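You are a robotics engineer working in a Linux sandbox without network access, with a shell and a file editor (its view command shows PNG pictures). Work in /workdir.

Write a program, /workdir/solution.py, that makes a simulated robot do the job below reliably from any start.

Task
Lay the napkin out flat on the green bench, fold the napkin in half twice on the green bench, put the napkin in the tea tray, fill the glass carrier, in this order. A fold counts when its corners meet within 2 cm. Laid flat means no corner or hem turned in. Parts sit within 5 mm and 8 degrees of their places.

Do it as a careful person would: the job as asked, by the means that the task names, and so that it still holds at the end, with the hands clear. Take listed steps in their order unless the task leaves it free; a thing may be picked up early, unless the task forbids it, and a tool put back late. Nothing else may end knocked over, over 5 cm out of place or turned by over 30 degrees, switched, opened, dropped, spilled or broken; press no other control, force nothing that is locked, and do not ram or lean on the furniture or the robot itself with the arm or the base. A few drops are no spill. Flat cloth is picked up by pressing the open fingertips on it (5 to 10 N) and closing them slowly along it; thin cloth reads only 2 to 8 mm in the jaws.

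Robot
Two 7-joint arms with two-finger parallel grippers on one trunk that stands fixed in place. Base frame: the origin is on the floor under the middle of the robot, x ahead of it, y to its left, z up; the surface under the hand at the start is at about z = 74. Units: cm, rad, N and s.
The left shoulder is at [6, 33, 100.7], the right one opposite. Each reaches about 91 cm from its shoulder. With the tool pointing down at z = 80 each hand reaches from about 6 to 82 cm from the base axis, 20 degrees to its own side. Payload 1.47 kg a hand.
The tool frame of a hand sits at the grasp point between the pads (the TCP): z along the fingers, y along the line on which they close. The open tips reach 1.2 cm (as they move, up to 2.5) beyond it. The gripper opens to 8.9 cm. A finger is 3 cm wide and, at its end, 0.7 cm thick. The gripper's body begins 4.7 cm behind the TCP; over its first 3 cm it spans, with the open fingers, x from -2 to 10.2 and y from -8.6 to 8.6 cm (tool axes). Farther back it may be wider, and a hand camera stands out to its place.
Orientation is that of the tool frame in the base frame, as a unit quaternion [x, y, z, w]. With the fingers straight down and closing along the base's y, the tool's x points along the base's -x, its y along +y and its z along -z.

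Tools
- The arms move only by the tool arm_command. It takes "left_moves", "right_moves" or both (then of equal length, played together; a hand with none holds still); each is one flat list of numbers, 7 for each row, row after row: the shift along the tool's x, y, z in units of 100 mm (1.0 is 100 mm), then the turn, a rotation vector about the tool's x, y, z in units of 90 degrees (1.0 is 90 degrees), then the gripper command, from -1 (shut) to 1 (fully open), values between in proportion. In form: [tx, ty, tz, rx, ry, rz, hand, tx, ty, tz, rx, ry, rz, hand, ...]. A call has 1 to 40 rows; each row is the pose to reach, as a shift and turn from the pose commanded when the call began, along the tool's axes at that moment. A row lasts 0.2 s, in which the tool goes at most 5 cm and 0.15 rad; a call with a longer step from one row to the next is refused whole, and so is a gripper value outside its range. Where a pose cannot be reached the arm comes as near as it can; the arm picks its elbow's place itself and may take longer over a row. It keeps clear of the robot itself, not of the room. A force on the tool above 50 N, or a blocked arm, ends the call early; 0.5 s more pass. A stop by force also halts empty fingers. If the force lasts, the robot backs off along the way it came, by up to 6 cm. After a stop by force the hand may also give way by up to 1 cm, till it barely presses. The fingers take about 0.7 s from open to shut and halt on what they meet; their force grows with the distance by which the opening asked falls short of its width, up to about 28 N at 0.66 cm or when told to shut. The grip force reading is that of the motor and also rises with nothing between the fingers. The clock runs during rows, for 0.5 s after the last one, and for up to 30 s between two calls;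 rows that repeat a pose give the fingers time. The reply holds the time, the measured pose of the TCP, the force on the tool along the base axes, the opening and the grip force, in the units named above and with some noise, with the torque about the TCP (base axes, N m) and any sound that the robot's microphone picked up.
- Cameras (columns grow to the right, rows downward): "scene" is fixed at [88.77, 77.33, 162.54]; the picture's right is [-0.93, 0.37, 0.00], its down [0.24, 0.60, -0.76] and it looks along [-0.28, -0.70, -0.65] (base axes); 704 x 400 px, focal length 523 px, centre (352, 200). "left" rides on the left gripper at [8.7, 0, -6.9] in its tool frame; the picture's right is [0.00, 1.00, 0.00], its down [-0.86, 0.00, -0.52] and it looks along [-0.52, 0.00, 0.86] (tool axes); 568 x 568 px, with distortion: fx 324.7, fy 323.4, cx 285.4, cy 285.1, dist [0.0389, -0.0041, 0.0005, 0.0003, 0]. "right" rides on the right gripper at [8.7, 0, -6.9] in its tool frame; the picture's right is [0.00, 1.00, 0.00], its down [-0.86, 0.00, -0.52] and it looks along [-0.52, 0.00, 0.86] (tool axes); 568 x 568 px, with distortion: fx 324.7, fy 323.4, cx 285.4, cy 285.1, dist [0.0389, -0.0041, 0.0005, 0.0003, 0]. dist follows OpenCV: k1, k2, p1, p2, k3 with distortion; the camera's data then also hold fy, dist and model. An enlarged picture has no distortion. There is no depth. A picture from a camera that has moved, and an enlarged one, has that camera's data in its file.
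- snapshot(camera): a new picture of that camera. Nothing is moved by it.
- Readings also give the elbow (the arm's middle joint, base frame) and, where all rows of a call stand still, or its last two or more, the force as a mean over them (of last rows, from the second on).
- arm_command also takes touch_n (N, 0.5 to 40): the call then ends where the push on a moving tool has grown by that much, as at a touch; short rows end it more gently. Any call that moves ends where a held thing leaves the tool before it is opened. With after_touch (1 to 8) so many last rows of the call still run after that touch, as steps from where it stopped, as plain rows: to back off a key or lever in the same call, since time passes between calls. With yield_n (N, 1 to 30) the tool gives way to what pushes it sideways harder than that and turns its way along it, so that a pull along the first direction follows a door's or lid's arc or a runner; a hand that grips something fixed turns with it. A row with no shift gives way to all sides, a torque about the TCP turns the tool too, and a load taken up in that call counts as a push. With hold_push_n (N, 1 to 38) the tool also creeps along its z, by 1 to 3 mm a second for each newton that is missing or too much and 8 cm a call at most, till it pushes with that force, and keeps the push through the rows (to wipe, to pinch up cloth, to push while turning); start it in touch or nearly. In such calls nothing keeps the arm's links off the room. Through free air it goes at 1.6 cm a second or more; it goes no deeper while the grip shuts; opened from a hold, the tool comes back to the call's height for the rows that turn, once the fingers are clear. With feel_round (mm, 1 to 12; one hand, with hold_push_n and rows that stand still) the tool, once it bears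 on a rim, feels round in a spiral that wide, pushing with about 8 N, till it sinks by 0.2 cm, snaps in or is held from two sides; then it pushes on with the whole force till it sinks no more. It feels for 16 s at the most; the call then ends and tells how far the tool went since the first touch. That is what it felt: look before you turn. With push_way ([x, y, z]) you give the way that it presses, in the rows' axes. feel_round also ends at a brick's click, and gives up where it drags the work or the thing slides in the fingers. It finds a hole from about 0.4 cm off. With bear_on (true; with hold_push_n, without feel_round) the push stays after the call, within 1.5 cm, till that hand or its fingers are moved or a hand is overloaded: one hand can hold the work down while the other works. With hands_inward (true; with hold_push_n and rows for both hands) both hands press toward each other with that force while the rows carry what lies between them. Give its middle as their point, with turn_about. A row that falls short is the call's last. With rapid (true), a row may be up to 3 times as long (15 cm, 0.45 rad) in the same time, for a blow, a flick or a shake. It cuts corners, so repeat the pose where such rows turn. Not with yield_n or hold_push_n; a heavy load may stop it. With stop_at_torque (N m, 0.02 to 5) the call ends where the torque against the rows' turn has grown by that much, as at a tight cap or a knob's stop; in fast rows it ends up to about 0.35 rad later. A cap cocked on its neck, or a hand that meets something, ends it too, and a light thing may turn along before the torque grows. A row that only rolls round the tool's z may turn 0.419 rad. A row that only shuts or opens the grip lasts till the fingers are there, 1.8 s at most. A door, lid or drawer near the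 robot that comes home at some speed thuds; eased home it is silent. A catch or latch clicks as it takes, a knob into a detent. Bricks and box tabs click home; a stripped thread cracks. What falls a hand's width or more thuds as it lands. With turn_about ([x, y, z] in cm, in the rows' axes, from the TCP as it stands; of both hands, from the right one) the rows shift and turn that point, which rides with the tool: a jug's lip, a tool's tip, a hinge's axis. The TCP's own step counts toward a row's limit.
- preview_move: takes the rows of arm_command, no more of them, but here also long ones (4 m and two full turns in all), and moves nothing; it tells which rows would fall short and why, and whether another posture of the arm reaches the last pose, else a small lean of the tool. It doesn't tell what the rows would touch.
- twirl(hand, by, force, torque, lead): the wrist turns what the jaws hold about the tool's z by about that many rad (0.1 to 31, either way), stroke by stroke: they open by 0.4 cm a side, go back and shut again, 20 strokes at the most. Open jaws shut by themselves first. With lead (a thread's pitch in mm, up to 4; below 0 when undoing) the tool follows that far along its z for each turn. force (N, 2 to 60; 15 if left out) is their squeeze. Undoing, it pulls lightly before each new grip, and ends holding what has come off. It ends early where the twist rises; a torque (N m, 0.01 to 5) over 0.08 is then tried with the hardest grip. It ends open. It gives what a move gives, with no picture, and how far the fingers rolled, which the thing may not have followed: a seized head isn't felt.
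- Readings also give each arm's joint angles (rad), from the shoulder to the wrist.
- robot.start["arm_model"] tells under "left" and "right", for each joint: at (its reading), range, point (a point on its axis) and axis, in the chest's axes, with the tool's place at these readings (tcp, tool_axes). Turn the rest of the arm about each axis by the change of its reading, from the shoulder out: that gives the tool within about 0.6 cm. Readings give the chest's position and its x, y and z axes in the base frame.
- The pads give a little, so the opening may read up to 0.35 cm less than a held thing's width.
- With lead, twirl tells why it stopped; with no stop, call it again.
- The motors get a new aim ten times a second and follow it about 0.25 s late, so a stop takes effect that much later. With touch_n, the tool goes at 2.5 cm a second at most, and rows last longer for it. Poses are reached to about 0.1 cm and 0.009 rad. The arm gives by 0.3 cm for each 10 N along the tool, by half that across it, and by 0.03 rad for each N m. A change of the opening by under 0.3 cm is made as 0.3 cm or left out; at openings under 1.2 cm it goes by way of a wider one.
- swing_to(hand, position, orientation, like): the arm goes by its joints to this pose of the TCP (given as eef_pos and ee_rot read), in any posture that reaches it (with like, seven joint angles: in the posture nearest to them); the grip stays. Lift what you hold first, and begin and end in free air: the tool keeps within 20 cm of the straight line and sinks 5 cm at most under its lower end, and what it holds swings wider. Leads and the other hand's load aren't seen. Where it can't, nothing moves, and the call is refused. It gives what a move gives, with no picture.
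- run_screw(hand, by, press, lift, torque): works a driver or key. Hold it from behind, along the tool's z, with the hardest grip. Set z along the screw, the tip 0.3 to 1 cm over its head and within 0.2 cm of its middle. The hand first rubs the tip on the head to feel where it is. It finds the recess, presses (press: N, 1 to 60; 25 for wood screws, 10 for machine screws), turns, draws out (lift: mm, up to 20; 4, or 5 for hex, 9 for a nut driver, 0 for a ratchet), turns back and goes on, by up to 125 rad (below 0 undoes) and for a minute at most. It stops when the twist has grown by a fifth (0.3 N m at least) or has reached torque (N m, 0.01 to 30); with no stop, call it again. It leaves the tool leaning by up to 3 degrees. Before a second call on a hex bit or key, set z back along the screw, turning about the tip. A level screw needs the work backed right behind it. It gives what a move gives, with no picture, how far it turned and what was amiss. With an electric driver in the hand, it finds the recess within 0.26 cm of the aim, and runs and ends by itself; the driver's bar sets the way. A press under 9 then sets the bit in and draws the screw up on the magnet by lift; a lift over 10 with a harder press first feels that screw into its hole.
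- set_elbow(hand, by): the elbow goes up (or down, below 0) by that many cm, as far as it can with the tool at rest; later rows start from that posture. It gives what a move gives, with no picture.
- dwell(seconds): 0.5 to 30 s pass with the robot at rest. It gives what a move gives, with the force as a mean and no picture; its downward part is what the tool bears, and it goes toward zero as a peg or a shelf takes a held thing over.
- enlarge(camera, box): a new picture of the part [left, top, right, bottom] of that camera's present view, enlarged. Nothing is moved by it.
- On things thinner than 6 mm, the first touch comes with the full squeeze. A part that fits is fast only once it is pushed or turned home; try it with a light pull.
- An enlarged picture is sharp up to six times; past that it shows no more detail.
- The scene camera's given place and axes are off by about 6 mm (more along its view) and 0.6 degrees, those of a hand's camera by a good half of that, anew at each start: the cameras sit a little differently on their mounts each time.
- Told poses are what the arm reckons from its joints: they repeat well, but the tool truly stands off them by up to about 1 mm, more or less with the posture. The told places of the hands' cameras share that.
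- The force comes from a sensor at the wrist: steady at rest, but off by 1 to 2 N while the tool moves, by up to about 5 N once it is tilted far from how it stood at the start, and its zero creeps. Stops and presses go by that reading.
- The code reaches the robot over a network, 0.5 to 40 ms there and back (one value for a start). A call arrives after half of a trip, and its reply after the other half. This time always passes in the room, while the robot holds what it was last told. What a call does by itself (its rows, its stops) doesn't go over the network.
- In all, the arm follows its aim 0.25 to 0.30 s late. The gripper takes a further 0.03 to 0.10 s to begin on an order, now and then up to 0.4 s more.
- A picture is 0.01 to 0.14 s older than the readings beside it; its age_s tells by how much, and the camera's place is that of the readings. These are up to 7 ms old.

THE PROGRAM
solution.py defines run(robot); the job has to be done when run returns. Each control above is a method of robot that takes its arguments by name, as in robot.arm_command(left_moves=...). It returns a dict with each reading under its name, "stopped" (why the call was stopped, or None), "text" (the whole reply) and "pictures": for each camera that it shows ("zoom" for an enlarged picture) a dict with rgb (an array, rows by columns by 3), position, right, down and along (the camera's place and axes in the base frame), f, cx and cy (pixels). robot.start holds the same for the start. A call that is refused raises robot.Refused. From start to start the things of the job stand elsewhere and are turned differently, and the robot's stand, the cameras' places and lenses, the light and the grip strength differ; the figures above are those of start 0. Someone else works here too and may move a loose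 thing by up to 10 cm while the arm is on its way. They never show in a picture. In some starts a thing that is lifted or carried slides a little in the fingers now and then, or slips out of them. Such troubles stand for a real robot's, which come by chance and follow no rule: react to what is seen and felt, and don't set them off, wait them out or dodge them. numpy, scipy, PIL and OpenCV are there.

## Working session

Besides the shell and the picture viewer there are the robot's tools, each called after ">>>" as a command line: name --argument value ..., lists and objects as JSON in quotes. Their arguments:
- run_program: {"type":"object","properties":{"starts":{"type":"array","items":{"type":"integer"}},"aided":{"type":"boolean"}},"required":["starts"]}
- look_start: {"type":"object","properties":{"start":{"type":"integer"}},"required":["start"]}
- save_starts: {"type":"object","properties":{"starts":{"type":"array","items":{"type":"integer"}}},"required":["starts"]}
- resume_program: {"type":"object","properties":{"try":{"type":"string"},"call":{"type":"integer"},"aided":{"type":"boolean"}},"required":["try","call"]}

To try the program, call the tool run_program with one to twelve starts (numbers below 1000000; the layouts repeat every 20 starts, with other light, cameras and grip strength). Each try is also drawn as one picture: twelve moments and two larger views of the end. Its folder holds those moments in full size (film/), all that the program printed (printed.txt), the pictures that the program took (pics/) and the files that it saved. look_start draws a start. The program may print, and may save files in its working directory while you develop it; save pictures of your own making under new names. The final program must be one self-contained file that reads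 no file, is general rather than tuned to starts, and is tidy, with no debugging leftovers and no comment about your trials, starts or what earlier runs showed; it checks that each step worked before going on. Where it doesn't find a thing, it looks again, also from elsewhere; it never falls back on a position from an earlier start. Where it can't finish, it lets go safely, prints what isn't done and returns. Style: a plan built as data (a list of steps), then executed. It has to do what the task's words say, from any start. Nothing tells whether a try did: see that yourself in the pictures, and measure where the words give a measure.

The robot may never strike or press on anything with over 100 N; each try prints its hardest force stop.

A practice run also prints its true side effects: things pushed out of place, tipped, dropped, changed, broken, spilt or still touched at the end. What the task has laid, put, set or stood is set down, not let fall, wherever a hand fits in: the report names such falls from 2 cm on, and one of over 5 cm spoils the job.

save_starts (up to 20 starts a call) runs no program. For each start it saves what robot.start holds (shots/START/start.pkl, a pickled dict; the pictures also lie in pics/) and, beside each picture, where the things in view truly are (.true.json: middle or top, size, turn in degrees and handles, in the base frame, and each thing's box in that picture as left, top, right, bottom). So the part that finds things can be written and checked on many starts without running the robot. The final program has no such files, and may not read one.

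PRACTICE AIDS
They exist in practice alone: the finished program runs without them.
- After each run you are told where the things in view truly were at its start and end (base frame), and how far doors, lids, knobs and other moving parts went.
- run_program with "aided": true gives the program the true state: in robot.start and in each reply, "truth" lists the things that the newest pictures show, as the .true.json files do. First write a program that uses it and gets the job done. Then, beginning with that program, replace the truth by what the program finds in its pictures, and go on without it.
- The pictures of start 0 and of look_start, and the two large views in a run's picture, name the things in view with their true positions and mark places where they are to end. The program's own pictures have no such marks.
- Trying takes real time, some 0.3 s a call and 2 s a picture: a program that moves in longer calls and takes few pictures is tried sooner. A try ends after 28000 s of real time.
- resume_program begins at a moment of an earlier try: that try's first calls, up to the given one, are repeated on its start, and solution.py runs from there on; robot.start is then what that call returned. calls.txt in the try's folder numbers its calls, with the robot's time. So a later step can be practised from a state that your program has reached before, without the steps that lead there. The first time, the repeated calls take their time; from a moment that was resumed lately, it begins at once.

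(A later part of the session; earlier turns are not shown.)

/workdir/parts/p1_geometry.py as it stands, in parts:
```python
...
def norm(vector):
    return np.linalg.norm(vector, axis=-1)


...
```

```bash
cd /workdir; cat > dev/f2.py <<'E'
import sys,re,glob,numpy as np,ast
np.set_printoptions(precision=1,suppress=True,linewidth=200)
def C_of(l):
    m=re.search(r'\[\[.*?\]\]',l); return np.array(ast.literal_eval(m.group(0)))[:,:2]
for d in sorted(sum([glob.glob(g) for g in sys.argv[1:]],[])):
    exp='';C1=None;way=-90;g='';sides=''
    try: L=open(d+'/log.txt').readlines()
    except: continue
    for l in L:
        w=l.split()
        if len(w)<2: continue
        if w[1]=='EXP': exp=re.sub(r'until: \S+|aside3: \S+|open3: \S+|tries: \S+|[{}:, ]','',l.split('EXP')[1]).strip()
        if 'hung way' in l: way=float(w[3])
        if w[1]=='fold1' and 'pairs' in l: C1=C_of(l)
        if w[1]=='shut': g=l.split('shut')[1].split('call')[0]
        if w[1] in('fold2','tray') and 'pairs' in l:
            C=C_of(l); u=np.array([np.cos(np.radians(way+180)),np.sin(np.radians(way+180))]); v=np.array([-u[1],u[0]]); A=np.array([u,v]).T
            P=(C-C.mean(0))@A
            f1=np.sort(np.linalg.norm(C1[:,None]-C1,axis=-1)[np.triu_indices(4,1)])[:2] if C1 is not None else ''
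            print(d[5:],w[0],w[1],'f1',f1,'gap',l.split('pairs')[1].split()[-1].strip(']'),'along',P[:,0],'across',P[:,1],g,exp[:60])
E
python3 dev/f2.py 'runs/05[3-9]_*' 'runs/06*' 'runs/07*'
```

```text
053_start100 244 fold2 f1 [0.3 0.6] gap 1.9 along [ 0.8 -1.1 -0.1  0.4] across [-0.6 -0.5  0.6  0.5]  [0.32, 0.32]  shift10.0shift20.0hem20.8push210skew0.6
053_start100 274 tray f1 [0.3 0.6] gap 2.51 along [ 0.2 -1.2 -0.3  1.3] across [-1.1  0.1  0.8  0.2]  [0.8]  shift10.0shift20.0hem20.8push210skew0.6
053_start81 207 fold2 f1 [0.1 0.9] gap 3. along [ 1.2 -1.6  0.1  0.2] across [-0.1 -1.1  0.7  0.4]  [0.32, 0.36]  shift10.0shift20.0hem21.4push210skew0.6
053_start81 236 tray f1 [0.1 0.9] gap 2.14 along [ 1.  -1.  -0.5  0.5] across [-0.6 -0.   0.5  0.1]  [1.04]  shift10.0shift20.0hem21.4push210skew0.6
053_start81 536 fold2 f1 [0.3 0.9] gap 10.31 along [ 4.   0.2 -3.3 -0.8] across [ 3.8  1.5 -3.5 -1.7]  [0.72, 1.04]  shift10.0shift20.0hem21.4push28skew0.6
053_start82 505 fold2 f1 [0.9 2.7] gap 6.1 along [-1.1 -3.2  2.2  2.1] across [ 0.  -1.7  0.3  1.4]  [0.34, 0.23]  shift10.0shift20.0hem20.8push210skew0.6
053_start84 315 fold2 f1 [0.7 2.3] gap 12.18 along [ 6.6 -3.6 -2.2 -0.9] across [ 4.4  3.5 -4.1 -3.8]  [0.92, 0.96]  shift10.0shift20.0hem21.4push28skew0.6
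053_start86 552 fold2 f1 [0.5 1. ] gap 3.11 along [ 1.3  1.5 -1.3 -1.6] across [-0.4  0.3  0.   0. ]  [0.45, 0.35]  shift10.0shift20.0hem20.8push210skew0.6
053_start86 584 tray f1 [0.5 1. ] gap 3.85 along [ 1.8  1.4 -1.3 -1.9] across [ 0.2  0.4 -0.3 -0.4]  [0.45]  shift10.0shift20.0hem20.8push210skew0.6
053_start94 368 fold2 f1 [0.4 1.1] gap 2.17 along [ 1.3 -0.5 -0.5 -0.1] across [-0.2 -1.   0.2  1.1]  [0.68, 0.33]  shift10.0shift20.0hem20.8push28skew0.6
053_start94 398 tray f1 [0.4 1.1] gap 1.84 along [ 1.  -0.1 -0.7 -0.1] across [-0.4  0.  -0.5  0.8]  [0.4]  shift10.0shift20.0hem20.8push28skew0.6
053_start95 312 fold2 f1 [0.3 0.8] gap 4.32 along [ 1.  -0.6 -1.   0.6] across [-1.8  2.3  0.4 -0.9]  [0.99, 0.29]  shift10.0shift20.0hem20.8push210skew0.6
053_start97 202 fold2 f1 [0.4 0.5] gap 2.61 along [ 1.2 -1.4  0.2  0.1] across [-0.7 -0.9  0.4  1. ]  [0.33, 0.3]  shift10.0shift20.0hem20.8push210skew0.6
053_start97 230 tray f1 [0.4 0.5] gap 2.71 along [ 0.6 -0.8 -0.4  0.6] across [-1.6 -0.1  0.4  1.1]  [0.63]  shift10.0shift20.0hem20.8push210skew0.6
053_start97 597 fold2 f1 [0.  0.7] gap 1.84 along [ 0.9  0.  -0.9  0. ] across [-0.4  0.4 -0.1  0.1]  [0.33, 0.22]  shift10.0shift20.0hem20.8push28skew0.6
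053_start97 630 tray f1 [0.  0.7] gap 1.22 along [ 0.3  0.2 -0.5 -0.1] across [-0.7  0.3  0.2  0.2]  [0.96]  shift10.0shift20.0hem20.8push28skew0.6
053_start99 202 fold2 f1 [0.4 2.7] gap 7.85 along [ 0.7 -0.6 -0.9  0.9] across [-2.1  5.5 -1.2 -2.2]  [1.15, 0.26]  shift10.0shift20.0hem21.4push210skew0.6
054_start97 201 fold2 f1 [0.4 0.5] gap 2.65 along [ 1.1 -1.5  0.2  0.1] across [-0.3 -0.8  0.3  0.9]  [0.37, 0.3]  
055_start95 311 fold2 f1 [0.3 0.8] gap 2.41 along [ 0.5 -0.  -0.8  0.3] across [-1.2  1.2  0.5 -0.5]  [0.35, 0.24]  
056_start97 182 fold2 f1 [0.4 0.5] gap 3.92 along [ 1.4 -2.3  0.4  0.5] across [-0.1 -1.4  0.3  1.1]  [0.67, 0.41]  
057_start95 305 fold2 f1 [0.3 0.8] gap 3.38 along [ 0.7  0.1 -1.2  0.4] across [-1.6  1.7  0.5 -0.6]  [1.03, 0.29]  
058_start97 184 fold2 f1 [0.4 0.5] gap 2.59 along [ 1.3 -0.9 -0.3 -0.1] across [-0.1 -1.3  0.4  1. ]  [0.37, 0.37]  
059_start95 307 fold2 f1 [0.3 0.8] gap 2.74 along [ 1.2 -0.1 -0.6 -0.5] across [-1.   1.3  0.7 -1.1]  [0.92, 0.33]  
060_start97 174 fold2 f1 [0.4 0.5] gap 2.28 along [ 0.9 -1.1 -0.3  0.6] across [ 0.8 -0.1 -1.   0.4]  [0.41, 0.22]  
061_start95 298 fold2 f1 [0.3 0.8] gap 2.25 along [ 1.3 -0.3 -0.5 -0.5] across [ 0.6 -0.  -0.3 -0.2]  [0.29, 0.24]  
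062_start97 188 fold2 f1 [0.4 0.5] gap 2.22 along [ 1.2 -0.4 -0.5 -0.2] across [ 0.6  0.5 -0.8 -0.4]  [0.41, 0.33]  
064_start95 306 fold2 f1 [0.3 0.8] gap 3.61 along [ 2.2 -1.2 -1.3  0.4] across [ 0.3 -0.  -0.5  0.2]  [0.29, 0.33]  
066_start97 182 fold2 f1 [0.4 0.5] gap 3.25 along [ 2.1 -0.1 -1.2 -0.8] across [-0.3 -0.7  0.1  0.8]  [0.81, 0.33]  
067_start97 182 fold2 f1 [0.4 0.5] gap 3.47 along [ 1.6 -0.4 -1.  -0.3] across [ 1.1  0.1 -1.3  0. ]  [0.3, 0.93]  
068_start97 193 fold2 f1 [0.4 0.5] gap 2.21 along [ 0.8 -1.  -0.2  0.5] across [-0.2 -0.6 -0.1  1. ]  [0.3, 0.22]  
068_start97 224 tray f1 [0.4 0.5] gap 2.17 along [ 0.3 -1.1 -0.   0.9] across [-1.1 -0.1  0.6  0.7]  [1.15]  
068_start97 253 fold2 f1 [0.4 0.5] gap 2.21 along [ 0.5 -0.2 -0.8  0.4] across [-1.  -0.5  0.2  1.2]  [0.44]  
069_start97 219 tray f1  gap 4.74 along [ 0.8 -2.7  0.7  1.2] across [-1.4  1.8 -0.5  0.1]  [1.0]  
070_start97 218 tray f1  gap 2.61 along [-0.2 -0.2 -0.8  1.2] across [-1.5  1.1 -0.3  0.7]  [0.78]  
071_start97 218 tray f1  gap 3.15 along [ 0.2  1.5 -1.6 -0. ] across [-1.   0.5 -0.   0.5]  [0.96]  
072_start97 220 tray f1  gap 1.99 along [ 0.2 -0.3 -0.9  1. ] across [-1.  -0.   0.2  0.8]  [1.18]  
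073_start97 220 tray f1  gap 1.85 along [ 0.2  0.4 -1.   0.5] across [-0.9 -0.2  0.1  0.9]  [1.15]  
074_start103 594 fold2 f1 [0.9 1.1] gap 5.11 along [ 0.8 -1.6  0.   0.7] across [ 1.  -2.3 -1.   2.3]  [0.29, 0.29]  shift10.3shift20.35hem21.2dskew0
074_start106 189 fold2 f1 [0.4 0.8] gap 4.58 along [ 2.4 -0.5 -1.5 -0.4] across [ 1.7  0.1 -0.6 -1.1]  [0.27, 0.23]  shift10.6shift2-0.15hem21.2dskew0.6
074_start106 423 fold2 f1 [0.8 2. ] gap 4.96 along [-1.7  1.7  0.4 -0.3] across [-0.7  2.9 -1.6 -0.6]  [1.09, 0.23]  shift10.6shift2-0.15hem21.2dskew-0.6
074_start107 327 fold2 f1 [1.1 1.6] gap 5. along [ 2.5 -0.2 -1.5 -0.9] across [ 1.7  0.6 -1.4 -0.9]  [0.67, 0.2]  shift10.3shift20.35hem21.2dskew0.6
074_start113 409 fold2 f1 [0.8 0.8] gap 2.9 along [ 0.8 -0.3 -0.7  0.2] across [-0.8  1.6 -0.8  0. ]  [0.33, 0.33]  shift10.3shift20.35hem21.2dskew0.6
074_start117 217 fold2 f1 [0.4 1.7] gap 5.55 along [ 2.9 -0.6 -2.1 -0.2] across [ 1.7  0.4 -0.8 -1.2]  [0.28, 0.2]  shift10.3shift2-0.15hem21.2dskew-0.6
```

```bash
cd /workdir; diff <(cat parts_v11/p9_fold.py) parts/p9_fold.py | head -150; diff parts_v11/p7_pinch.py parts/p7_pinch.py; ls -d parts_v*; ls runs/053_start97 | head -50
```

```text
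2,3c2,4
< RUN = 23.0          # length of the drag that lays a fold down
< FOLD_PINCH = 3.6    # opening of the jaws for the first fold; more layers take the widest
---
> RUN = 23.0                          # length of the drag that lays a fold down
> FOLD_PINCH, GATHER = 3.6, 6.8       # openings of the jaws for the first fold and for the second
> STRIP, STACK = (16.4, NAPKIN), (16.3, 16.3)     # sizes of the top layer after them
13,14c14,15
<     def __init__(self, arms, bench):
<         self.arms, self.bench, self.fingers = arms, bench, Fingers(arms, bench)
---
>     def __init__(self, arms, bench, spreader):
>         self.arms, self.bench, self.spreader, self.fingers = arms, bench, spreader, spreader.fingers
15a17,18
>         self.margins = None         # those of the weave at the far left corner, which stays on top
>         self.seen = None            # the newest views of the folded napkin
23,24c26,27
<     def carry(self, *stops, step):
<         if self.arms.move(*stops, step=step) or not all(self.arms.holds(hand) for hand in stops[0]):
---
>     def carry(self, *stops, **options):
>         if self.arms.move(*stops, **options) or not all(self.arms.holds(hand) for hand in HANDS if hand in stops[0]):
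31c34
<         half = (norm(left - right) / 2 + EXP["taut"]) * unit(heading(left - right) + turn)
---
>         half = norm(left - right) / 2 * unit(heading(left - right) + turn)
58,59c61,65
<     def drape(self, holds, end, way):
<         """Let the napkin hang from its pleats, then draw it down toward end, flat enough to sweep the hems back."""
---
>     def drape(self, holds, end, way, descent):
>         """Let the napkin hang from its pleats, then draw it down toward end, flat enough to sweep the hems back.
> 
>         The descent lists the first stops: distance from end, height over the hanging length, cm a row.
>         """
69,70c75,77
<         self.carry(*(self.drape_poses(holds, end - rest * unit(way), way, height, trail) for rest, height, trail
<                      in ((RUN - 1, hang + 1.2, 0), (12, hang - 2.3, 0), (2, 1.6, 1), (0, 0.4, 1))), step=2.0)
---
>         stops = [(rest, hang + height, 0, step) for rest, height, step in descent] + [(2, 1.6, 1, 2.0), (0, 0.4, 1, 2.0)]
>         self.carry(*({**self.drape_poses(holds, end - rest * unit(way), way, height, trail), "step": step}
>                      for rest, height, trail, step in stops), fast=max(stop[3] for stop in stops) > 5)
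88,90c95,96
<         weaves = [cloth.weave for cloth in self.bench.see_both_ways()]
<         weaves = [weave for weave in weaves if weave and weave.rows == (10, 10)]
<         trace("   weaves", [(w.crossings, w.at((0, 0))) for w in weaves])  # DBG
---
>         weaves = [cloth.weave for cloth in self.bench.see_both_ways(42, BENCH + 0.2) if cloth.weave]
>         trace("   weaves", [(len(w.found), w.margins, w.at((0, 0))) for w in weaves])  # DBG
92a99
>         self.margins = weaves[0].margins
105c112
<                     return self.drape(holds, end, turn + 180)
---
>                     return self.drape(holds, end, turn + 180, [(RUN, 1.8, 0.6), (14, -1.2, 14.0), (7, -5.2, 14.0)])
109,114c116,119
<         cloths = self.bench.see_both_ways(36, BENCH + 0.4)
<         dump_views("strip", cloths, self.way)  # DBG
<         ends = np.mean([cloth.ends_of_side(self.way + 180) for cloth in cloths], 0)
<         turn = heading(ends[1] - ends[0]) % 360 + 90 + EXP["skew2"]
<         inside = ends.mean(0) + 8 * unit(turn) + EXP["shift2"] * unit(turn - 90 * EXP["dir2"])
<         at_fold, at_hems = (inside + np.mean([cloth.depth(inside, way) for cloth in cloths]) * unit(way)
---
>         ends = np.mean([cloth.ends_of_side(self.way + 180) for cloth in self.seen], 0)
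>         turn = heading(ends[1] - ends[0]) % 360 + 90
>         inside = ends.mean(0) + 8 * unit(turn) + EXP["shift2"] * unit(turn - 90)
>         at_fold, at_hems = (inside + np.mean([cloth.depth(inside, way) for cloth in self.seen]) * unit(way)
118,119c123,124
<             holds = {"left": self.fingers.pressing("left", at_fold - 2.4 * unit(turn), turn - 180, EXP["open2"], [lean], 0),
<                      "right": self.fingers.pressing("right", at_hems + EXP["hem2"] * unit(turn), turn, EXP["open2"], [0], 0)}
---
>             holds = {"left": self.fingers.pressing("left", at_fold - 2.4 * unit(turn), turn - 180, GATHER, [lean], 0),
>                      "right": self.fingers.pressing("right", at_hems + EXP["hem2"] * unit(turn), turn, GATHER, [0], 0)}
121,125c126,127
<                 middle = np.mean([hold.pose.tip[:2] for hold in holds.values()], 0)
<                 holds["right"].trail = EXP["trail2"]
<                 for hold in holds.values():
<                     hold.way = turn - 90 if EXP["asym"] else None
<                 way = turn + 90 * EXP["dir2"]
---
>                 middle, way = np.mean([hold.pose.tip[:2] for hold in holds.values()], 0), turn + 90
>                 holds["right"].trail = 45
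129c131
<                     return self.drape(holds, end, way)
---
>                     return self.drape(holds, end, way, [(RUN - 1, 1.2, 2.0), (12, -2.3, 2.0)])
132,139c134,142
<     def put_in_tray(self):
<         """Gather the folded napkin beside its fold, draw it down into the tray and smooth it there."""
<         arms, tray = self.arms, self.bench.tray
<         cloths = self.bench.see_both_ways(32, BENCH + 0.6)
<         dump_views("stack", cloths, self.way)  # DBG
<         middle, turn, size = (np.mean(values, 0) for values in zip(*(cloth.frame(self.way) for cloth in cloths)))
<         offset = (size[0] / 2 - 1.6 - OPEN / 2) * unit(turn) + EXP["aside3"] * unit(turn + 90)
<         hold = self.fingers.pressing("right", middle + offset, turn - 90, OPEN, play=0.0)
---
>     def frame(self, way):
>         return [np.mean(values, 0) for values in zip(*(cloth.frame(way) for cloth in self.seen))]
> 
>     def shift(self, goal, square_to):
>         """Gather the folded napkin beside its fold, draw it down at a goal and smooth it there."""
>         arms, floor = self.arms, self.bench.surface(goal) - BENCH
>         middle, turn, size = self.frame(self.way)
>         offset = (size[0] / 2 - 1.6 - EXP["open3"] / 2) * unit(turn) + EXP["aside3"] * unit(turn + 90)
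>         hold = self.fingers.pressing("right", middle + offset, turn - 90, EXP["open3"], play=0.0)
144c147
<         swing = wrap(tray[2] - turn, 90)
---
>         swing = wrap(square_to - turn, 90)
146c149
<         end = tray[:2] + turned(offset, swing) - OPEN / 2 * unit(way)
---
>         end = goal + turned(offset, swing) - (hold.pleat - 1) * unit(way)
149,150c152,153
<             return {"right": tips_pose("right", end + ahead * unit(way), TRAY_FLOOR - BENCH + height,
<                                        hold.pose.yaw + swing, grip)}
---
>             xy = end + (ahead + grip / 2) * unit(way)
>             return {"right": tips_pose("right", xy, floor + height, hold.pose.yaw + swing, grip)}
153c156
<                      for back, height in ((2, 4), (4, 10))), step=2.0)
---
>                      for back, height in ((2, 4), (4, 10.5))), step=2.0)
155,159c158,164
<         self.carry(at(-9, 9.5), step=3.0)
<         self.carry(at(-4.5, 4.6), at(0, 0.8), step=1.0)
<         trace_gaps("   landed")  # DBG
<         arms.move(*({**at(grip / 2, height, grip), "rows": 2} for grip, height
<                     in ((0, 0.55), (2.2, 0.3), (4.5, 0.15), (6.7, 0.1), (OPEN, 0.1), (OPEN, 0.1))))
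---
>         # The tray's rim sweeps the hanging corners back, and the step back at the end turns the fold forward.
>         first, *rest = [at(-18, 10), at(-13, 7.5), at(-9, 6.5), at(-3.5, 4.9)] if floor else [at(-9, 10), at(-3.5, 5.6)]
>         self.carry(first, step=3.0)
>         self.carry(*rest, at(1, 2.2), at(0, 0.7), step=1.2)
>         trace_gaps("   landed %s" % arms.force("right"))  # DBG
>         arms.move(*({**at(0, height - 0.15, share * OPEN), "rows": 2}
>                     for share, height in ((0, 0.4), (0.25, 0.1), (0.5, 0), (0.75, 0), (1, 0), (1, 0))))
161,162c166,167
<         arms.move(at(OPEN / 2, 5, OPEN), step=2.0)
<         self.way, self.bench.napkin = way, tray[:2]
---
>         arms.move({"right": arms.pose("right").raised(5)}, step=2.0)
>         self.way, self.bench.napkin = way, goal
164,168c169,170
<     def misfit(self, sizes, height, z):
<         """By how much the napkin is larger or smaller than it would be if its edges met."""
<         cloth = self.bench.see_napkin(height=height, z=z)
<         trace_fold("fold1" if sizes[1] > 20 else "fold2" if z < BENCH + 0.8 else "tray", cloth, self.way)  # DBG
<         return np.abs(cloth.frame(self.way)[2] - sizes).max()
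---
19c19
<         return (self.pose.grip + EXP["extra"] * (self.pose.grip > 6)) / 2
---
>         return self.pose.grip / 2
55c55
<                 room = clearance(pose, posts)
---
>                 room = min(clearance(pose, posts), distance_from(posts, arm_points(hand, pose)) - 4.5)
73a74,75
>         if hold.tip.shared is not None:     # the outline may be that of a lower layer
>             return hold
115,116c117,118
<     def rake(self, holds, grip):
<         """Press the open fingertips on the cloth and close them so far that it stands up between them."""
---
>     def gather(self, holds):
>         """Pinch several layers at once. The jaws shut off the bench, or they would squeeze the lowest one out."""
117a120,124
> 
>         def raked(hand, share):
>             grip = between(down[hand].grip, 1.8, share)
>             return holds[hand].with_jaws(down[hand], grip).raised(tip_length(grip) - tip_length(down[hand].grip))
> 
119,121c126,127
<             grips = [between(EXP["open2"], grip, share) for share in (0, 0, 0, 0.15, 0.3, 0.45, 0.6, 0.8, 1, 1)]
<             arms.move(*({hand: holds[hand].with_jaws(pose, grip).raised(tip_length(grip) - tip_length(EXP["open2"]))
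<                          for hand, pose in down.items()} for grip in grips), hold_push_n=EXP["push2"])
---
>             arms.move(*({hand: raked(hand, share) for hand in holds}
>                         for share in (0, 0, 0, 0.15, 0.3, 0.45, 0.6, 0.8, 1, 1)), hold_push_n=9)
124,130c130,131
<         return down
< 
<     def gather(self, holds):
<         """Pinch several layers at once. The jaws shut off the bench, or they would squeeze the lowest one out."""
<         arms = self.arms
<         if (not EXP["extra"] or self.rake(holds, OPEN - EXP["extra"])) and self.rake(holds, EXP["near"]):
<             arms.move({hand: arms.pose(hand).but(grip=0.0).over(EXP["free2"]) for hand in holds})
---
>             arms.move({hand: arms.pose(hand).but(grip=0.0).over(0.4, self.bench.surface(hold.pose.tip[:2]))
>                        for hand, hold in holds.items()})
parts_v1
parts_v10
parts_v11
parts_v12
parts_v3
parts_v4
parts_v5
parts_v6
parts_v7
parts_v8
parts_v9
calls.txt
d01_top.jpg
d02_aim.jpg
d03_top.jpg
d04_aim.jpg
d05_top.jpg
d06_top.jpg
d07_top.jpg
d08_both.jpg
d09_both.jpg
d10_top.jpg
d11_top.jpg
d12_fold1.jpg
d13_both.jpg
d14_both.jpg
d15_top.jpg
d16_fold2.jpg
d17_both.jpg
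d18_both.jpg
d19_top.jpg
d20_tray.jpg
d21_both.jpg
d22_both.jpg
d23_top.jpg
d24_aim.jpg
d25_top.jpg
d26_top.jpg
d27_top.jpg
d28_aim.jpg
d29_top.jpg
d30_aim.jpg
d31_top.jpg
d32_aim.jpg
d33_top.jpg
d34_aim.jpg
d35_aim.jpg
d36_top.jpg
d37_aim.jpg
d38_top.jpg
d39_aim.jpg
d40_top.jpg
d41_top.jpg
d42_aim.jpg
d43_aim.jpg
d44_top.jpg
d45_aim.jpg
d46_top.jpg
d47_top.jpg
d48_top.jpg
d49_both.jpg
```

```bash
cd /workdir; ls -lt dev | head -70; for n in 063 065; do ls -d runs/${n}_*; cat runs/${n}_*/log.txt | cut -c1-230 | head -40; done
```

```text
total 340
-rw-r--r-- 1 agent agent 1182 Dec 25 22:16 f2.py
-rw-r--r-- 1 agent agent 1380 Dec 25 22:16 f1.py
-rw-r--r-- 1 agent agent 1100 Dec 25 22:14 short.py
-rw-r--r-- 1 agent agent 1363 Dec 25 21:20 x21.py
-rw-r--r-- 1 agent agent  101 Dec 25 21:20 exp.py
-rw-r--r-- 1 agent agent  438 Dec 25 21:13 x20.py
-rw-r--r-- 1 agent agent 1360 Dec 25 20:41 rs.py
-rw-r--r-- 1 agent agent 2483 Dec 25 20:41 t11.py
-rw-r--r-- 1 agent agent 3769 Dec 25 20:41 dbg.py
-rw-r--r-- 1 agent agent 1000 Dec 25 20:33 e1.py
-rw-r--r-- 1 agent agent  337 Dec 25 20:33 s91.py
-rw-r--r-- 1 agent agent 1521 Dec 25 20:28 k2.py
-rw-r--r-- 1 agent agent 1233 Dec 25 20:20 k1.py
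-rw-r--r-- 1 agent agent 1626 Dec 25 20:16 h9.py
-rw-r--r-- 1 agent agent 1855 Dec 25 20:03 r11.py
-rw-r--r-- 1 agent agent  409 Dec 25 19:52 r10.py
-rw-r--r-- 1 agent agent  387 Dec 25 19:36 lv.py
-rw-r--r-- 1 agent agent 1346 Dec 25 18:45 mkrs.py
-rw-r--r-- 1 agent agent 2851 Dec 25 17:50 mock.py
-rw-r--r-- 1 agent agent 1262 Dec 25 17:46 x10.py
-rw-r--r-- 1 agent agent  563 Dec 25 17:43 t10.py
-rw-r--r-- 1 agent agent 2003 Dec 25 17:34 r9.py
-rw-r--r-- 1 agent agent 1413 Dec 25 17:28 r8.py
-rw-r--r-- 1 agent agent 1046 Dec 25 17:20 r7.py
-rw-r--r-- 1 agent agent 2070 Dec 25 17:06 r6.py
-rw-r--r-- 1 agent agent  939 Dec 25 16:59 r5.py
-rw-r--r-- 1 agent agent 1458 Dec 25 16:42 r4lib.py
-rw-r--r-- 1 agent agent 2455 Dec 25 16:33 r4.py
-rw-r--r-- 1 agent agent 1201 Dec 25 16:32 u1.py
-rw-r--r-- 1 agent agent 1470 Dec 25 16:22 r3.py
-rw-r--r-- 1 agent agent  402 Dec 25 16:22 mm.py
-rw-r--r-- 1 agent agent  774 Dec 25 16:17 r2.py
-rw-r--r-- 1 agent agent 1169 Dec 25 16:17 r0.py
-rw-r--r-- 1 agent agent  391 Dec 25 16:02 ss.py
-rw-r--r-- 1 agent agent  801 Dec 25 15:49 r1.py
-rw-r--r-- 1 agent agent 1318 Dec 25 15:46 g9.py
-rw-r--r-- 1 agent agent  810 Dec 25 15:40 f9.py
-rw-r--r-- 1 agent agent 1090 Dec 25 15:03 t9.py
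-rw-r--r-- 1 agent agent 2100 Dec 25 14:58 x9.py
-rw-r--r-- 1 agent agent  462 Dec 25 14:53 c8.py
-rw-r--r-- 1 agent agent 2203 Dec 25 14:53 b8.py
-rw-r--r-- 1 agent agent  741 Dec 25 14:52 pick2.py
-rw-r--r-- 1 agent agent  775 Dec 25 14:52 a9.py
-rw-r--r-- 1 agent agent 1804 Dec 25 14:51 a8.py
-rw-r--r-- 1 agent agent 1295 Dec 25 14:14 t8.py
-rw-r--r-- 1 agent agent 2130 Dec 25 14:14 x8.py
-rw-r--r-- 1 agent agent  954 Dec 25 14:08 pick.py
-rw-r--r-- 1 agent agent  850 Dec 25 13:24 t3.py
-rw-r--r-- 1 agent agent 1118 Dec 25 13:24 x7.py
-rw-r--r-- 1 agent agent  308 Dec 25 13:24 ed.py
-rw-r--r-- 1 agent agent  787 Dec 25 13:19 t7.py
-rw-r--r-- 1 agent agent  995 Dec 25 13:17 t6.py
-rw-r--r-- 1 agent agent  880 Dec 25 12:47 x6.py
-rw-r--r-- 1 agent agent  814 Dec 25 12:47 draw.py
-rw-r--r-- 1 agent agent  949 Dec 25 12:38 t5.py
-rw-r--r-- 1 agent agent 5590 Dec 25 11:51 x5.py
-rw-r--r-- 1 agent agent 1218 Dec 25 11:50 t4.py
-rw-r--r-- 1 agent agent 1035 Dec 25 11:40 opt2.py
-rw-r--r-- 1 agent agent 1456 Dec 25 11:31 opt.py
-rw-r--r-- 1 agent agent 4043 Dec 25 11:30 chain.py
-rw-r--r-- 1 agent agent  453 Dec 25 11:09 x1.py
-rw-r--r-- 1 agent agent 2562 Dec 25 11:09 stock.py
-rw-r--r-- 1 agent agent 1859 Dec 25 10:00 x4.py
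-rw-r--r-- 1 agent agent 2703 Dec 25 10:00 xm.py
-rw-r--r-- 1 agent agent  659 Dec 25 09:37 sheet.py
-rw-r--r-- 1 agent agent 2283 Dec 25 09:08 x3.py
-rw-r--r-- 1 agent agent 1414 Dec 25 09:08 xl.py
-rw-r--r-- 1 agent agent 2109 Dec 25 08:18 x2.py
-rw-r--r-- 1 agent agent  491 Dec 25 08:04 build.py
runs/063_start97
147 VARIANT {tries: 9, until: 1000000000.0, shift1: 0.0, shift2: 0.2, skew2: 0, hem2: 1.2, push2: 9, aside3: 1.5, skew: 0.6, taut: -0.05, trail2: 0, asym: 0, free2: 0.3, near: 1.8, open2: 8.9, extra: 0.0, dir2: -1}
147 fold1 call 0 [[49.9, -30.5, 74.1], [49.9, -30.0, 74.2], [50.2, 3.5, 74.2], [49.8, 3.5, 74.1]] 0.5 75.5 pairs [0.41 0.51 34.]
154 sides [[50.05, -30.19], [50.35, 3.65]] [33.72 -13.32] [50.82 -13.47] 179.49
154 runway (inf, None) [42.93 -6.4]
runs/065_start97
147 VARIANT {tries: 9, until: 1000000000.0, shift1: 0.0, shift2: 0.2, skew2: 0, hem2: 1.2, push2: 9, aside3: 1.5, skew: 0.6, taut: -0.05, trail2: 0, asym: 0, free2: 0.3, near: 1.8, open2: 6.8, extra: 0.0, dir2: -1}
147 fold1 call 0 [[49.9, -30.5, 74.1], [49.9, -30.0, 74.2], [50.2, 3.5, 74.2], [49.8, 3.5, 74.1]] 0.5 75.5 pairs [0.41 0.51 34.]
154 sides [[50.05, -30.20], [50.34, 3.64]] [33.7 -13.34] [50.81 -13.49] 179.49
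154 runway (inf, None) [42.92 -6.42]
154 runway (inf, None) [42.92 -6.42]
```

```bash
cd /workdir; for f in r3 r4lib r4 r5 r6 r7 r8 r9; do echo "#### $f"; cat dev/$f.py; done | cut -c1-260
```

```text
#### r3
def gather(arms,h,hold,push,mid):
    op=hold.pose.grip
    arms.move({h:hold.pose.raised(1.4)},{h:hold.pose.raised(0.25),'step':0.5})
    d=arms.pose(h); arms.move({h:d,'rows':3},{h:d.but(grip=mid),'rows':5},hold_push_n=push); note(arms,h,'gathered')
    d=arms.pose(h); arms.move({h:d.raised(0.5)},{h:d.raised(0.5).but(grip=0.0)}); note(arms,h,'shut')
def run(robot):
    arms,b=restore(robot); F=Folder(arms,b); f=F.fingers; h='right'; k=ticket()
    op,push,mid,x=((6.5,12,1.6,41.7),(8.9,10,1.6,42.7),(5.0,12,1.6,42.7))[k%3]; trace('VARIANT',op,push,mid,x)
    hold=f.pressing(h,np.array([x,-24.3]),180,op); f.approach({h:hold})
    gather(arms,h,hold,push,mid)
    way=270; end=np.array([x,-33.0]); hang=(NAPKIN-op)/2
    P=lambda rest,height,lean=0:{h:tips_pose(h,end-rest*unit(way),height,180,0.0,-lean*unit(way))}
    arms.move({h:arms.pose(h).over(hang+3)},P(RUN,hang+3),step=3.5); arms.reading=arms.robot.dwell(seconds=1.0); trace_gaps('hung')
    im=arms.robot.snapshot(camera='scene')['pictures']['scene']; v=View(im); c=v.pixels(arms.pose(h).tip-(0,0,7)).astype(int)
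    save(cv2.resize(np.ascontiguousarray(im['rgb'][max(0,c[1]-60):c[1]+60,c[0]-60:c[0]+60,::-1]),(400,400),interpolation=cv2.INTER_CUBIC),'hung'); shot(arms,h,'hung')
    arms.move(P(RUN-1,hang+1.2),P(12,hang-2.3),P(0,0.6,20),step=2.0); trace_gaps('landed'); shot(arms,h,'landed')
    F.let_go({h:hold},way,BENCH,op/2)
    trace_fold("fold2", b.see_napkin(height=30, z=BENCH + 0.6), F.way)
#### r4lib
def gather(arms,holds,push,mid):
    arms.move({h:k.pose.raised(1.4) for h,k in holds.items()},{**{h:k.pose.raised(0.25) for h,k in holds.items()},'step':0.5})
    d={h:arms.pose(h) for h in holds}; arms.move({**d,'rows':3},{**{h:p.but(grip=mid) for h,p in d.items()},'rows':5},hold_push_n=push); trace('gathered',[arms.width(h) for h in holds],own().tolist())
    d={h:arms.pose(h).raised(0.5) for h in holds}; arms.move(d,{h:p.but(grip=0.0) for h,p in d.items()}); trace('shut',[arms.width(h) for h in holds],own().tolist())
def scene_shot(arms,tag,at):
    im=arms.robot.snapshot(camera='scene')['pictures']['scene']; v=View(im); c=v.pixels(at).astype(int)
    save(cv2.resize(np.ascontiguousarray(im['rgb'][max(0,c[1]-60):c[1]+60,c[0]-60:c[0]+60,::-1]),(400,400),interpolation=cv2.INTER_CUBIC),tag)
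def lay_over(arms,holds,way,surface):
    u=unit(way); P={h:arms.pose(h) for h in holds}
    op={h:p.but(grip=3.0).over(0.35,surface).tip_at(p.tip[:2]) for h,p in P.items()}
    pl={h:k.pose.grip/2 for h,k in holds.items()}
    up={h:p.but(xy=p.xy+0.5*u,z=p.z+0.6*pl[h]) for h,p in op.items()}
    fw={h:p.but(xy=p.xy+(1.5+0.6*pl[h])*u,z=p.z+0.45*pl[h]) for h,p in op.items()}
    dn={h:p.but(xy=p.xy+(1.5+0.7*pl[h])*u,z=p.z+0.1) for h,p in op.items()}
    arms.move({**op,'rows':3},{**up,'step':1.0},{**fw,'step':1.0},{**dn,'step':0.7}); trace('pressed',[arms.force(h) for h in holds],own().tolist())
    arms.move({h:p.raised(6) for h,p in dn.items()})
#### r4
def gather(arms,holds,push,mid):
    arms.move({h:k.pose.raised(1.4) for h,k in holds.items()},{**{h:k.pose.raised(0.25) for h,k in holds.items()},'step':0.5})
    d={h:arms.pose(h) for h in holds}; arms.move({**d,'rows':3},{**{h:p.but(grip=mid) for h,p in d.items()},'rows':5},hold_push_n=push); trace('gathered',[arms.width(h) for h in holds],own().tolist())
    d={h:arms.pose(h).raised(0.5) for h in holds}; arms.move(d,{h:p.but(grip=0.0) for h,p in d.items()}); trace('shut',[arms.width(h) for h in holds],own().tolist())
def scene_shot(arms,tag,at):
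    im=arms.robot.snapshot(camera='scene')['pictures']['scene']; v=View(im); c=v.pixels(at).astype(int)
    save(cv2.resize(np.ascontiguousarray(im['rgb'][max(0,c[1]-60):c[1]+60,c[0]-60:c[0]+60,::-1]),(400,400),interpolation=cv2.INTER_CUBIC),tag)
def lay_over(arms,holds,way,surface):
    u=unit(way); P={h:arms.pose(h) for h in holds}
    op={h:p.but(grip=3.0).over(0.35,surface).tip_at(p.tip[:2]) for h,p in P.items()}
    pl={h:k.pose.grip/2 for h,k in holds.items()}
    up={h:p.but(xy=p.xy+0.5*u,z=p.z+0.6*pl[h]) for h,p in op.items()}
    fw={h:p.but(xy=p.xy+(1.5+0.6*pl[h])*u,z=p.z+0.45*pl[h]) for h,p in op.items()}
    dn={h:p.but(xy=p.xy+(1.5+0.7*pl[h])*u,z=p.z+0.1) for h,p in op.items()}
    arms.move({**op,'rows':3},{**up,'step':1.0},{**fw,'step':1.0},{**dn,'step':0.7}); trace('pressed',[arms.force(h) for h in holds],own().tolist())
    arms.move({h:p.raised(6) for h,p in dn.items()})
def run(robot):
    arms,b=restore(robot); F=Folder(arms,b); f=F.fingers; k=ticket()
    op,push,mid=((8.9,10,1.6),(7.0,12,1.6))[k%2]; trace('VARIANT',op,push,mid)
    holds={'left':f.pressing('left',np.array([33.2+2.6,-24.4]),0,op,[28],0.0),'right':f.pressing('right',np.array([49.8-0.8,-24.4]),180,op,[0],0.0)}
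    f.approach(holds); gather(arms,holds,push,mid)
    way=270; end=np.array([42.4,-32.0]); hang=(NAPKIN-op)/2
    P=lambda rest,height,lean=0:F.drape_poses(holds,end-rest*unit(way),way,height,lean)
    trace([(p.numbers) for p in P(0,0.6).values()],gap_between(P(0,0.6)),gap_between(P(RUN,hang+3)))
    arms.move(P(7.6,hang+3),P(RUN,hang+3),step=3.5); arms.reading=arms.robot.dwell(seconds=1.0); trace_gaps('hung'); shot(arms,'right','hung')
    arms.move(P(RUN-1,hang+1.2),P(12,hang-2.3),P(0,0.6),step=2.0); trace_gaps('landed'); shot(arms,'right','landed')
    lay_over(arms,holds,way,BENCH); b.napkin=end+(0,5)
    trace_fold("fold2", b.see_napkin(height=30, z=BENCH + 0.6), way)
#### r5
def run(robot):
    arms,b=restore(robot); F=Folder(arms,b); f=F.fingers; k=ticket(); h='right'
    op,inside,push,lean,off=((5.0,3.6,8,4,4.0),(5.0,3.6,8,4,7.0))[k%2]; trace('VARIANT',op,inside,push,lean,off)
    way=270; u=unit(way); edge=np.array([40.66+off,-36.3])
    pose=Pose(0,0,0,180,*(-lean*u),op).over(0).tip_at(edge+(op/2-inside)*u); hold=Hold(pose); holds={h:hold}
    f.approach(holds); gather(arms,holds,push,1.8); peek(arms,h,'shut')
    tray=b.tray[:2]+(off,0)
    at=lambda xy,height,l=0.0:{h:tips_pose(h,xy,height,180,0.0,-l*u)}
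    p=arms.pose(h).tip[:2]
    arms.move(at(p+3*u,3.0,lean),at(tray[:2]-14*u,3.2,20),at(tray[:2]+1*u,3.0,20),step=2.0); trace_gaps('mid')
    arms.move(at(tray[:2]+(9.6-inside)*u,1.1,25),step=2.0); trace_gaps('landed')
    holds={h:Hold(pose.but(grip=2*inside))}
    lay_over(arms,holds,way,TRAY_FLOOR); b.napkin=b.tray[:2]
    trace_fold("tray", b.see_napkin(height=30, z=BENCH + 1.0), way)
#### r6
def side_shot(arms,at,tag):
    h='right'; p=Pose(0,0,0,180,-38,0); eye=np.array([at[0]+22,at[1],BENCH+12]); p=Pose(*(eye-p.axes@CAMERA),180,-38,0)
    scene_shot(arms,tag,at_height(at,BENCH))
def run(robot):
    arms,b=restore(robot); F=Folder(arms,b); f=F.fingers; k=ticket(); h='right'
    arms.grip={'left':0.0,'right':0.0}; way=270; u=unit(way)
    over,lean,off,high=((3.0,30,0.5,1),(0,0,0.5,1))[k%2]; trace('VARIANT',over,lean,off,high)
    P={g:arms.pose(g) for g in HANDS}; base=np.mean([p.tip[:2] for p in P.values()],0); base[0]=40.7+off
    op={g:p.but(grip=3.0).over(0.35).tip_at(p.tip[:2]) for g,p in P.items()}
    stops=[{**op,'rows':3}]
    if over:
        stops+=[{**{g:p.but(xy=p.xy+0.5*u,z=p.z+2.2) for g,p in op.items()},'step':1.0},{**{g:p.but(xy=p.xy+(1.5+over)*u,z=p.z+2.0) for g,p in op.items()},'step':1.0}]
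    arms.move(*stops,{g:p.raised(6) for g,p in stops[-1].items() if g in HANDS})
    b.napkin=base+(0,5); c=b.see_napkin(height=30, z=BENCH + 0.6); trace_fold("fold2",c,way); scene_shot(arms,'scene',at_height(b.napkin,BENCH))
    m,turn,size=c.frame(way); trace('front',m+size[0]/2*u,'base',base)
    g=5.0
    pose=Pose(0,0,0,180,*(-lean*u),g).over(0.25 if lean else 0.7).tip_at(base+(0.9 if lean else 0.3)*u); hold=Hold(pose); holds={h:hold}
    arms.travel({h:pose.but(xy=pose.xy+(4*u if lean else 0)).over(6)}); arms.move({h:pose.but(xy=pose.xy+(3*u if lean else 0))},{h:pose},step=1.5); peek(arms,h,'round')
    arms.move({h:pose.but(grip=0.0,z=pose.z),'rows':5}); peek(arms,h,'shut')
    p=arms.pose(h).tip[:2]; bite=3.8; hang=NAPKIN/2-bite; end=b.tray[:2]+(9.2-bite)*u+(off,0)
    at=lambda rest,height,l=0.0:{h:tips_pose(h,end-rest*u,height,180,0.0,-l*u)}
    arms.move({h:tips_pose(h,p,6,180,0.0,-lean*u)},at(26,hang+2,10),step=2.5); trace_gaps('hung'); shot(arms,h,'hung')
    arms.move(at(20,hang+1.5,10),at(11,hang-2.3,15),at(0,1.1,25),step=2.0); trace_gaps('landed')
    lay_over(arms,{h:Hold(pose.but(grip=2*bite))},way,TRAY_FLOOR); b.napkin=b.tray[:2]
    trace_fold("tray", b.see_napkin(height=30, z=BENCH + 1.0), way)
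#### r7
def run(robot):
    arms,b=restore(robot); F=Folder(arms,b); f=F.fingers; k=ticket(); h='right'
    yaw,op,push,off=((180,8.9,10,(1.0,0.5)),(90,8.9,10,(0.5,1.0)))[k%2]; trace('VARIANT',yaw,op,push,off)
    mid=np.array([40.66,-27.7])+off; 
    pose=Pose(0,0,0,yaw,0,0,op).over(0).tip_at(mid); holds={h:Hold(pose)}
    f.approach(holds); gather(arms,holds,push,2.0); peek(arms,h,'shut')
    at=lambda xy,height:{h:tips_pose(h,xy,height,yaw,0.0)}
    goal=b.tray[:2]+off
    arms.move(at(mid,7),step=2.0); trace_gaps('up'); shot(arms,h,'up'); scene_shot(arms,'up',at_height(mid,80))
    arms.move(at(goal,7),step=3.0); arms.move(at(goal,2.5),at(goal,0.9),step=1.0); trace_gaps('landed'); shot(arms,h,'landed')
    d=arms.pose(h).over(0.3,TRAY_FLOOR); arms.move({h:d},step=0.5); d=arms.pose(h)
    arms.move({h:d,'rows':2},{h:d.but(grip=op).over(0.2,TRAY_FLOOR),'rows':6},hold_push_n=5); trace_gaps('ironed')
    arms.move({h:arms.pose(h).raised(5)},step=2.0); b.napkin=b.tray[:2]
    trace_fold("tray", b.see_napkin(height=30, z=BENCH + 1.0), 270)
#### r8
def iron2(arms,h,op,surface,push,start=0.0,way=None):
    d=arms.pose(h)
    o=(0,0) if way is None else unit(way)
    steps=[{h:d.but(grip=g,xy=d.xy+np.array(o)*(g-start)/2,z=d.z+tip_length(g)-tip_length(start)),'rows':2} for g in np.linspace(start,op,5)[1:]]
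    arms.move({h:d,'rows':2},*steps,{**steps[-1],'rows':2},hold_push_n=push); trace_gaps('ironed %s'%arms.force(h))
def run(robot):
    arms,b=restore(robot); F=Folder(arms,b); f=F.fingers; k=ticket(); h='right'
    yaw,op,push,off,sweep=((180,8.9,10,(2.5,2.0),8),(180,8.9,10,(1.5,-3.0),-9))[k%2]; trace('VARIANT',yaw,op,push,off,sweep)
    mid=np.array([40.66,-27.7])+off; 
    pose=Pose(0,0,0,yaw,0,0,op).over(0).tip_at(mid); holds={h:Hold(pose)}
    f.approach(holds); gather(arms,holds,push,2.0)
    at=lambda xy,height:{h:tips_pose(h,xy,height,yaw,0.0)}
    goal=b.tray[:2]+off; u=np.array([0,np.sign(sweep)]); end=goal-3.0*u
    arms.move(at(mid,8),step=2.0); trace_gaps('up'); shot(arms,h,'up'); scene_shot(arms,'up',at_height(mid,80))
    arms.move(at(end-abs(sweep)*u,8),step=3.0); arms.move(at(end-0.5*abs(sweep)*u,4.5),at(end,1.2),step=1.0); trace_gaps('landed'); shot(arms,h,'landed')
    arms.move({h:arms.pose(h).over(0.7,TRAY_FLOOR)},step=0.5); iron2(arms,h,op,TRAY_FLOOR,6,0.0,90*np.sign(sweep))
    arms.move({h:arms.pose(h).raised(5)},step=2.0); b.napkin=b.tray[:2]
    trace_fold("tray", b.see_napkin(height=30, z=BENCH + 1.0), 270)
#### r9
def iron2(arms,h,op,surface,push,start=0.0,way=None):
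    d=arms.pose(h)
    o=(0,0) if way is None else unit(way)
    steps=[{h:d.but(grip=g,xy=d.xy+np.array(o)*(g-start)/2,z=d.z+tip_length(g)-tip_length(start)),'rows':2} for g in np.linspace(start,op,5)[1:]]
    arms.move({h:d,'rows':2},*steps,{**steps[-1],'rows':2},hold_push_n=push); trace_gaps('ironed %s'%arms.force(h))
def gather2(arms,holds,push,mid):
    arms.move({h:k.pose.raised(1.4) for h,k in holds.items()},{**{h:k.pose.raised(0.25) for h,k in holds.items()},'step':0.5})
    d={h:arms.pose(h) for h in holds}; arms.move({**d,'rows':3},{**{h:holds[h].with_jaws(p,mid) for h,p in d.items()},'rows':7},hold_push_n=push); trace('gathered',[arms.width(h) for h in holds],own().tolist())
    d={h:arms.pose(h).raised(0.5) for h in holds}; arms.move(d,{h:p.but(grip=0.0) for h,p in d.items()}); trace('shut',[arms.width(h) for h in holds],own().tolist())
def run(robot):
    arms,b=restore(robot); F=Folder(arms,b); f=F.fingers; k=ticket(); h='right'
    yaw,op,push,off,sweep=((180,8.9,10,(1.5,-2.5),-9),(180,8.9,7,(2.5,-3.5),-9))[k%2]; trace('VARIANT',yaw,op,push,off,sweep)
    mid=np.array([40.66,-27.7])+off; 
    pose=Pose(0,0,0,yaw,0,0,op).over(0).tip_at(mid); holds={h:Hold(pose,way=270)}
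    f.approach(holds); gather2(arms,holds,push,2.0); mid=arms.pose(h).tip[:2]
    at=lambda xy,height:{h:tips_pose(h,xy,height,yaw,0.0)}
    goal=b.tray[:2]+off; u=np.array([0,np.sign(sweep)]); end=goal-4.0*u
    arms.move(at(mid-2*u,4),at(mid-4*u,9),step=2.0); trace_gaps('up'); shot(arms,h,'up'); scene_shot(arms,'up',at_height(mid,80))
    arms.move(at(end-abs(sweep)*u,9),step=3.0); arms.move(at(end-0.5*abs(sweep)*u,5),at(end,1.2),step=1.0); trace_gaps('landed'); shot(arms,h,'landed')
    arms.move({h:arms.pose(h).over(0.7,TRAY_FLOOR)},step=0.5); iron2(arms,h,op,TRAY_FLOOR,6,0.0,90*np.sign(sweep))
    arms.move({h:arms.pose(h).raised(5)},step=2.0); b.napkin=b.tray[:2]
    trace_fold("tray", b.see_napkin(height=30, z=BENCH + 1.0), 270)
```

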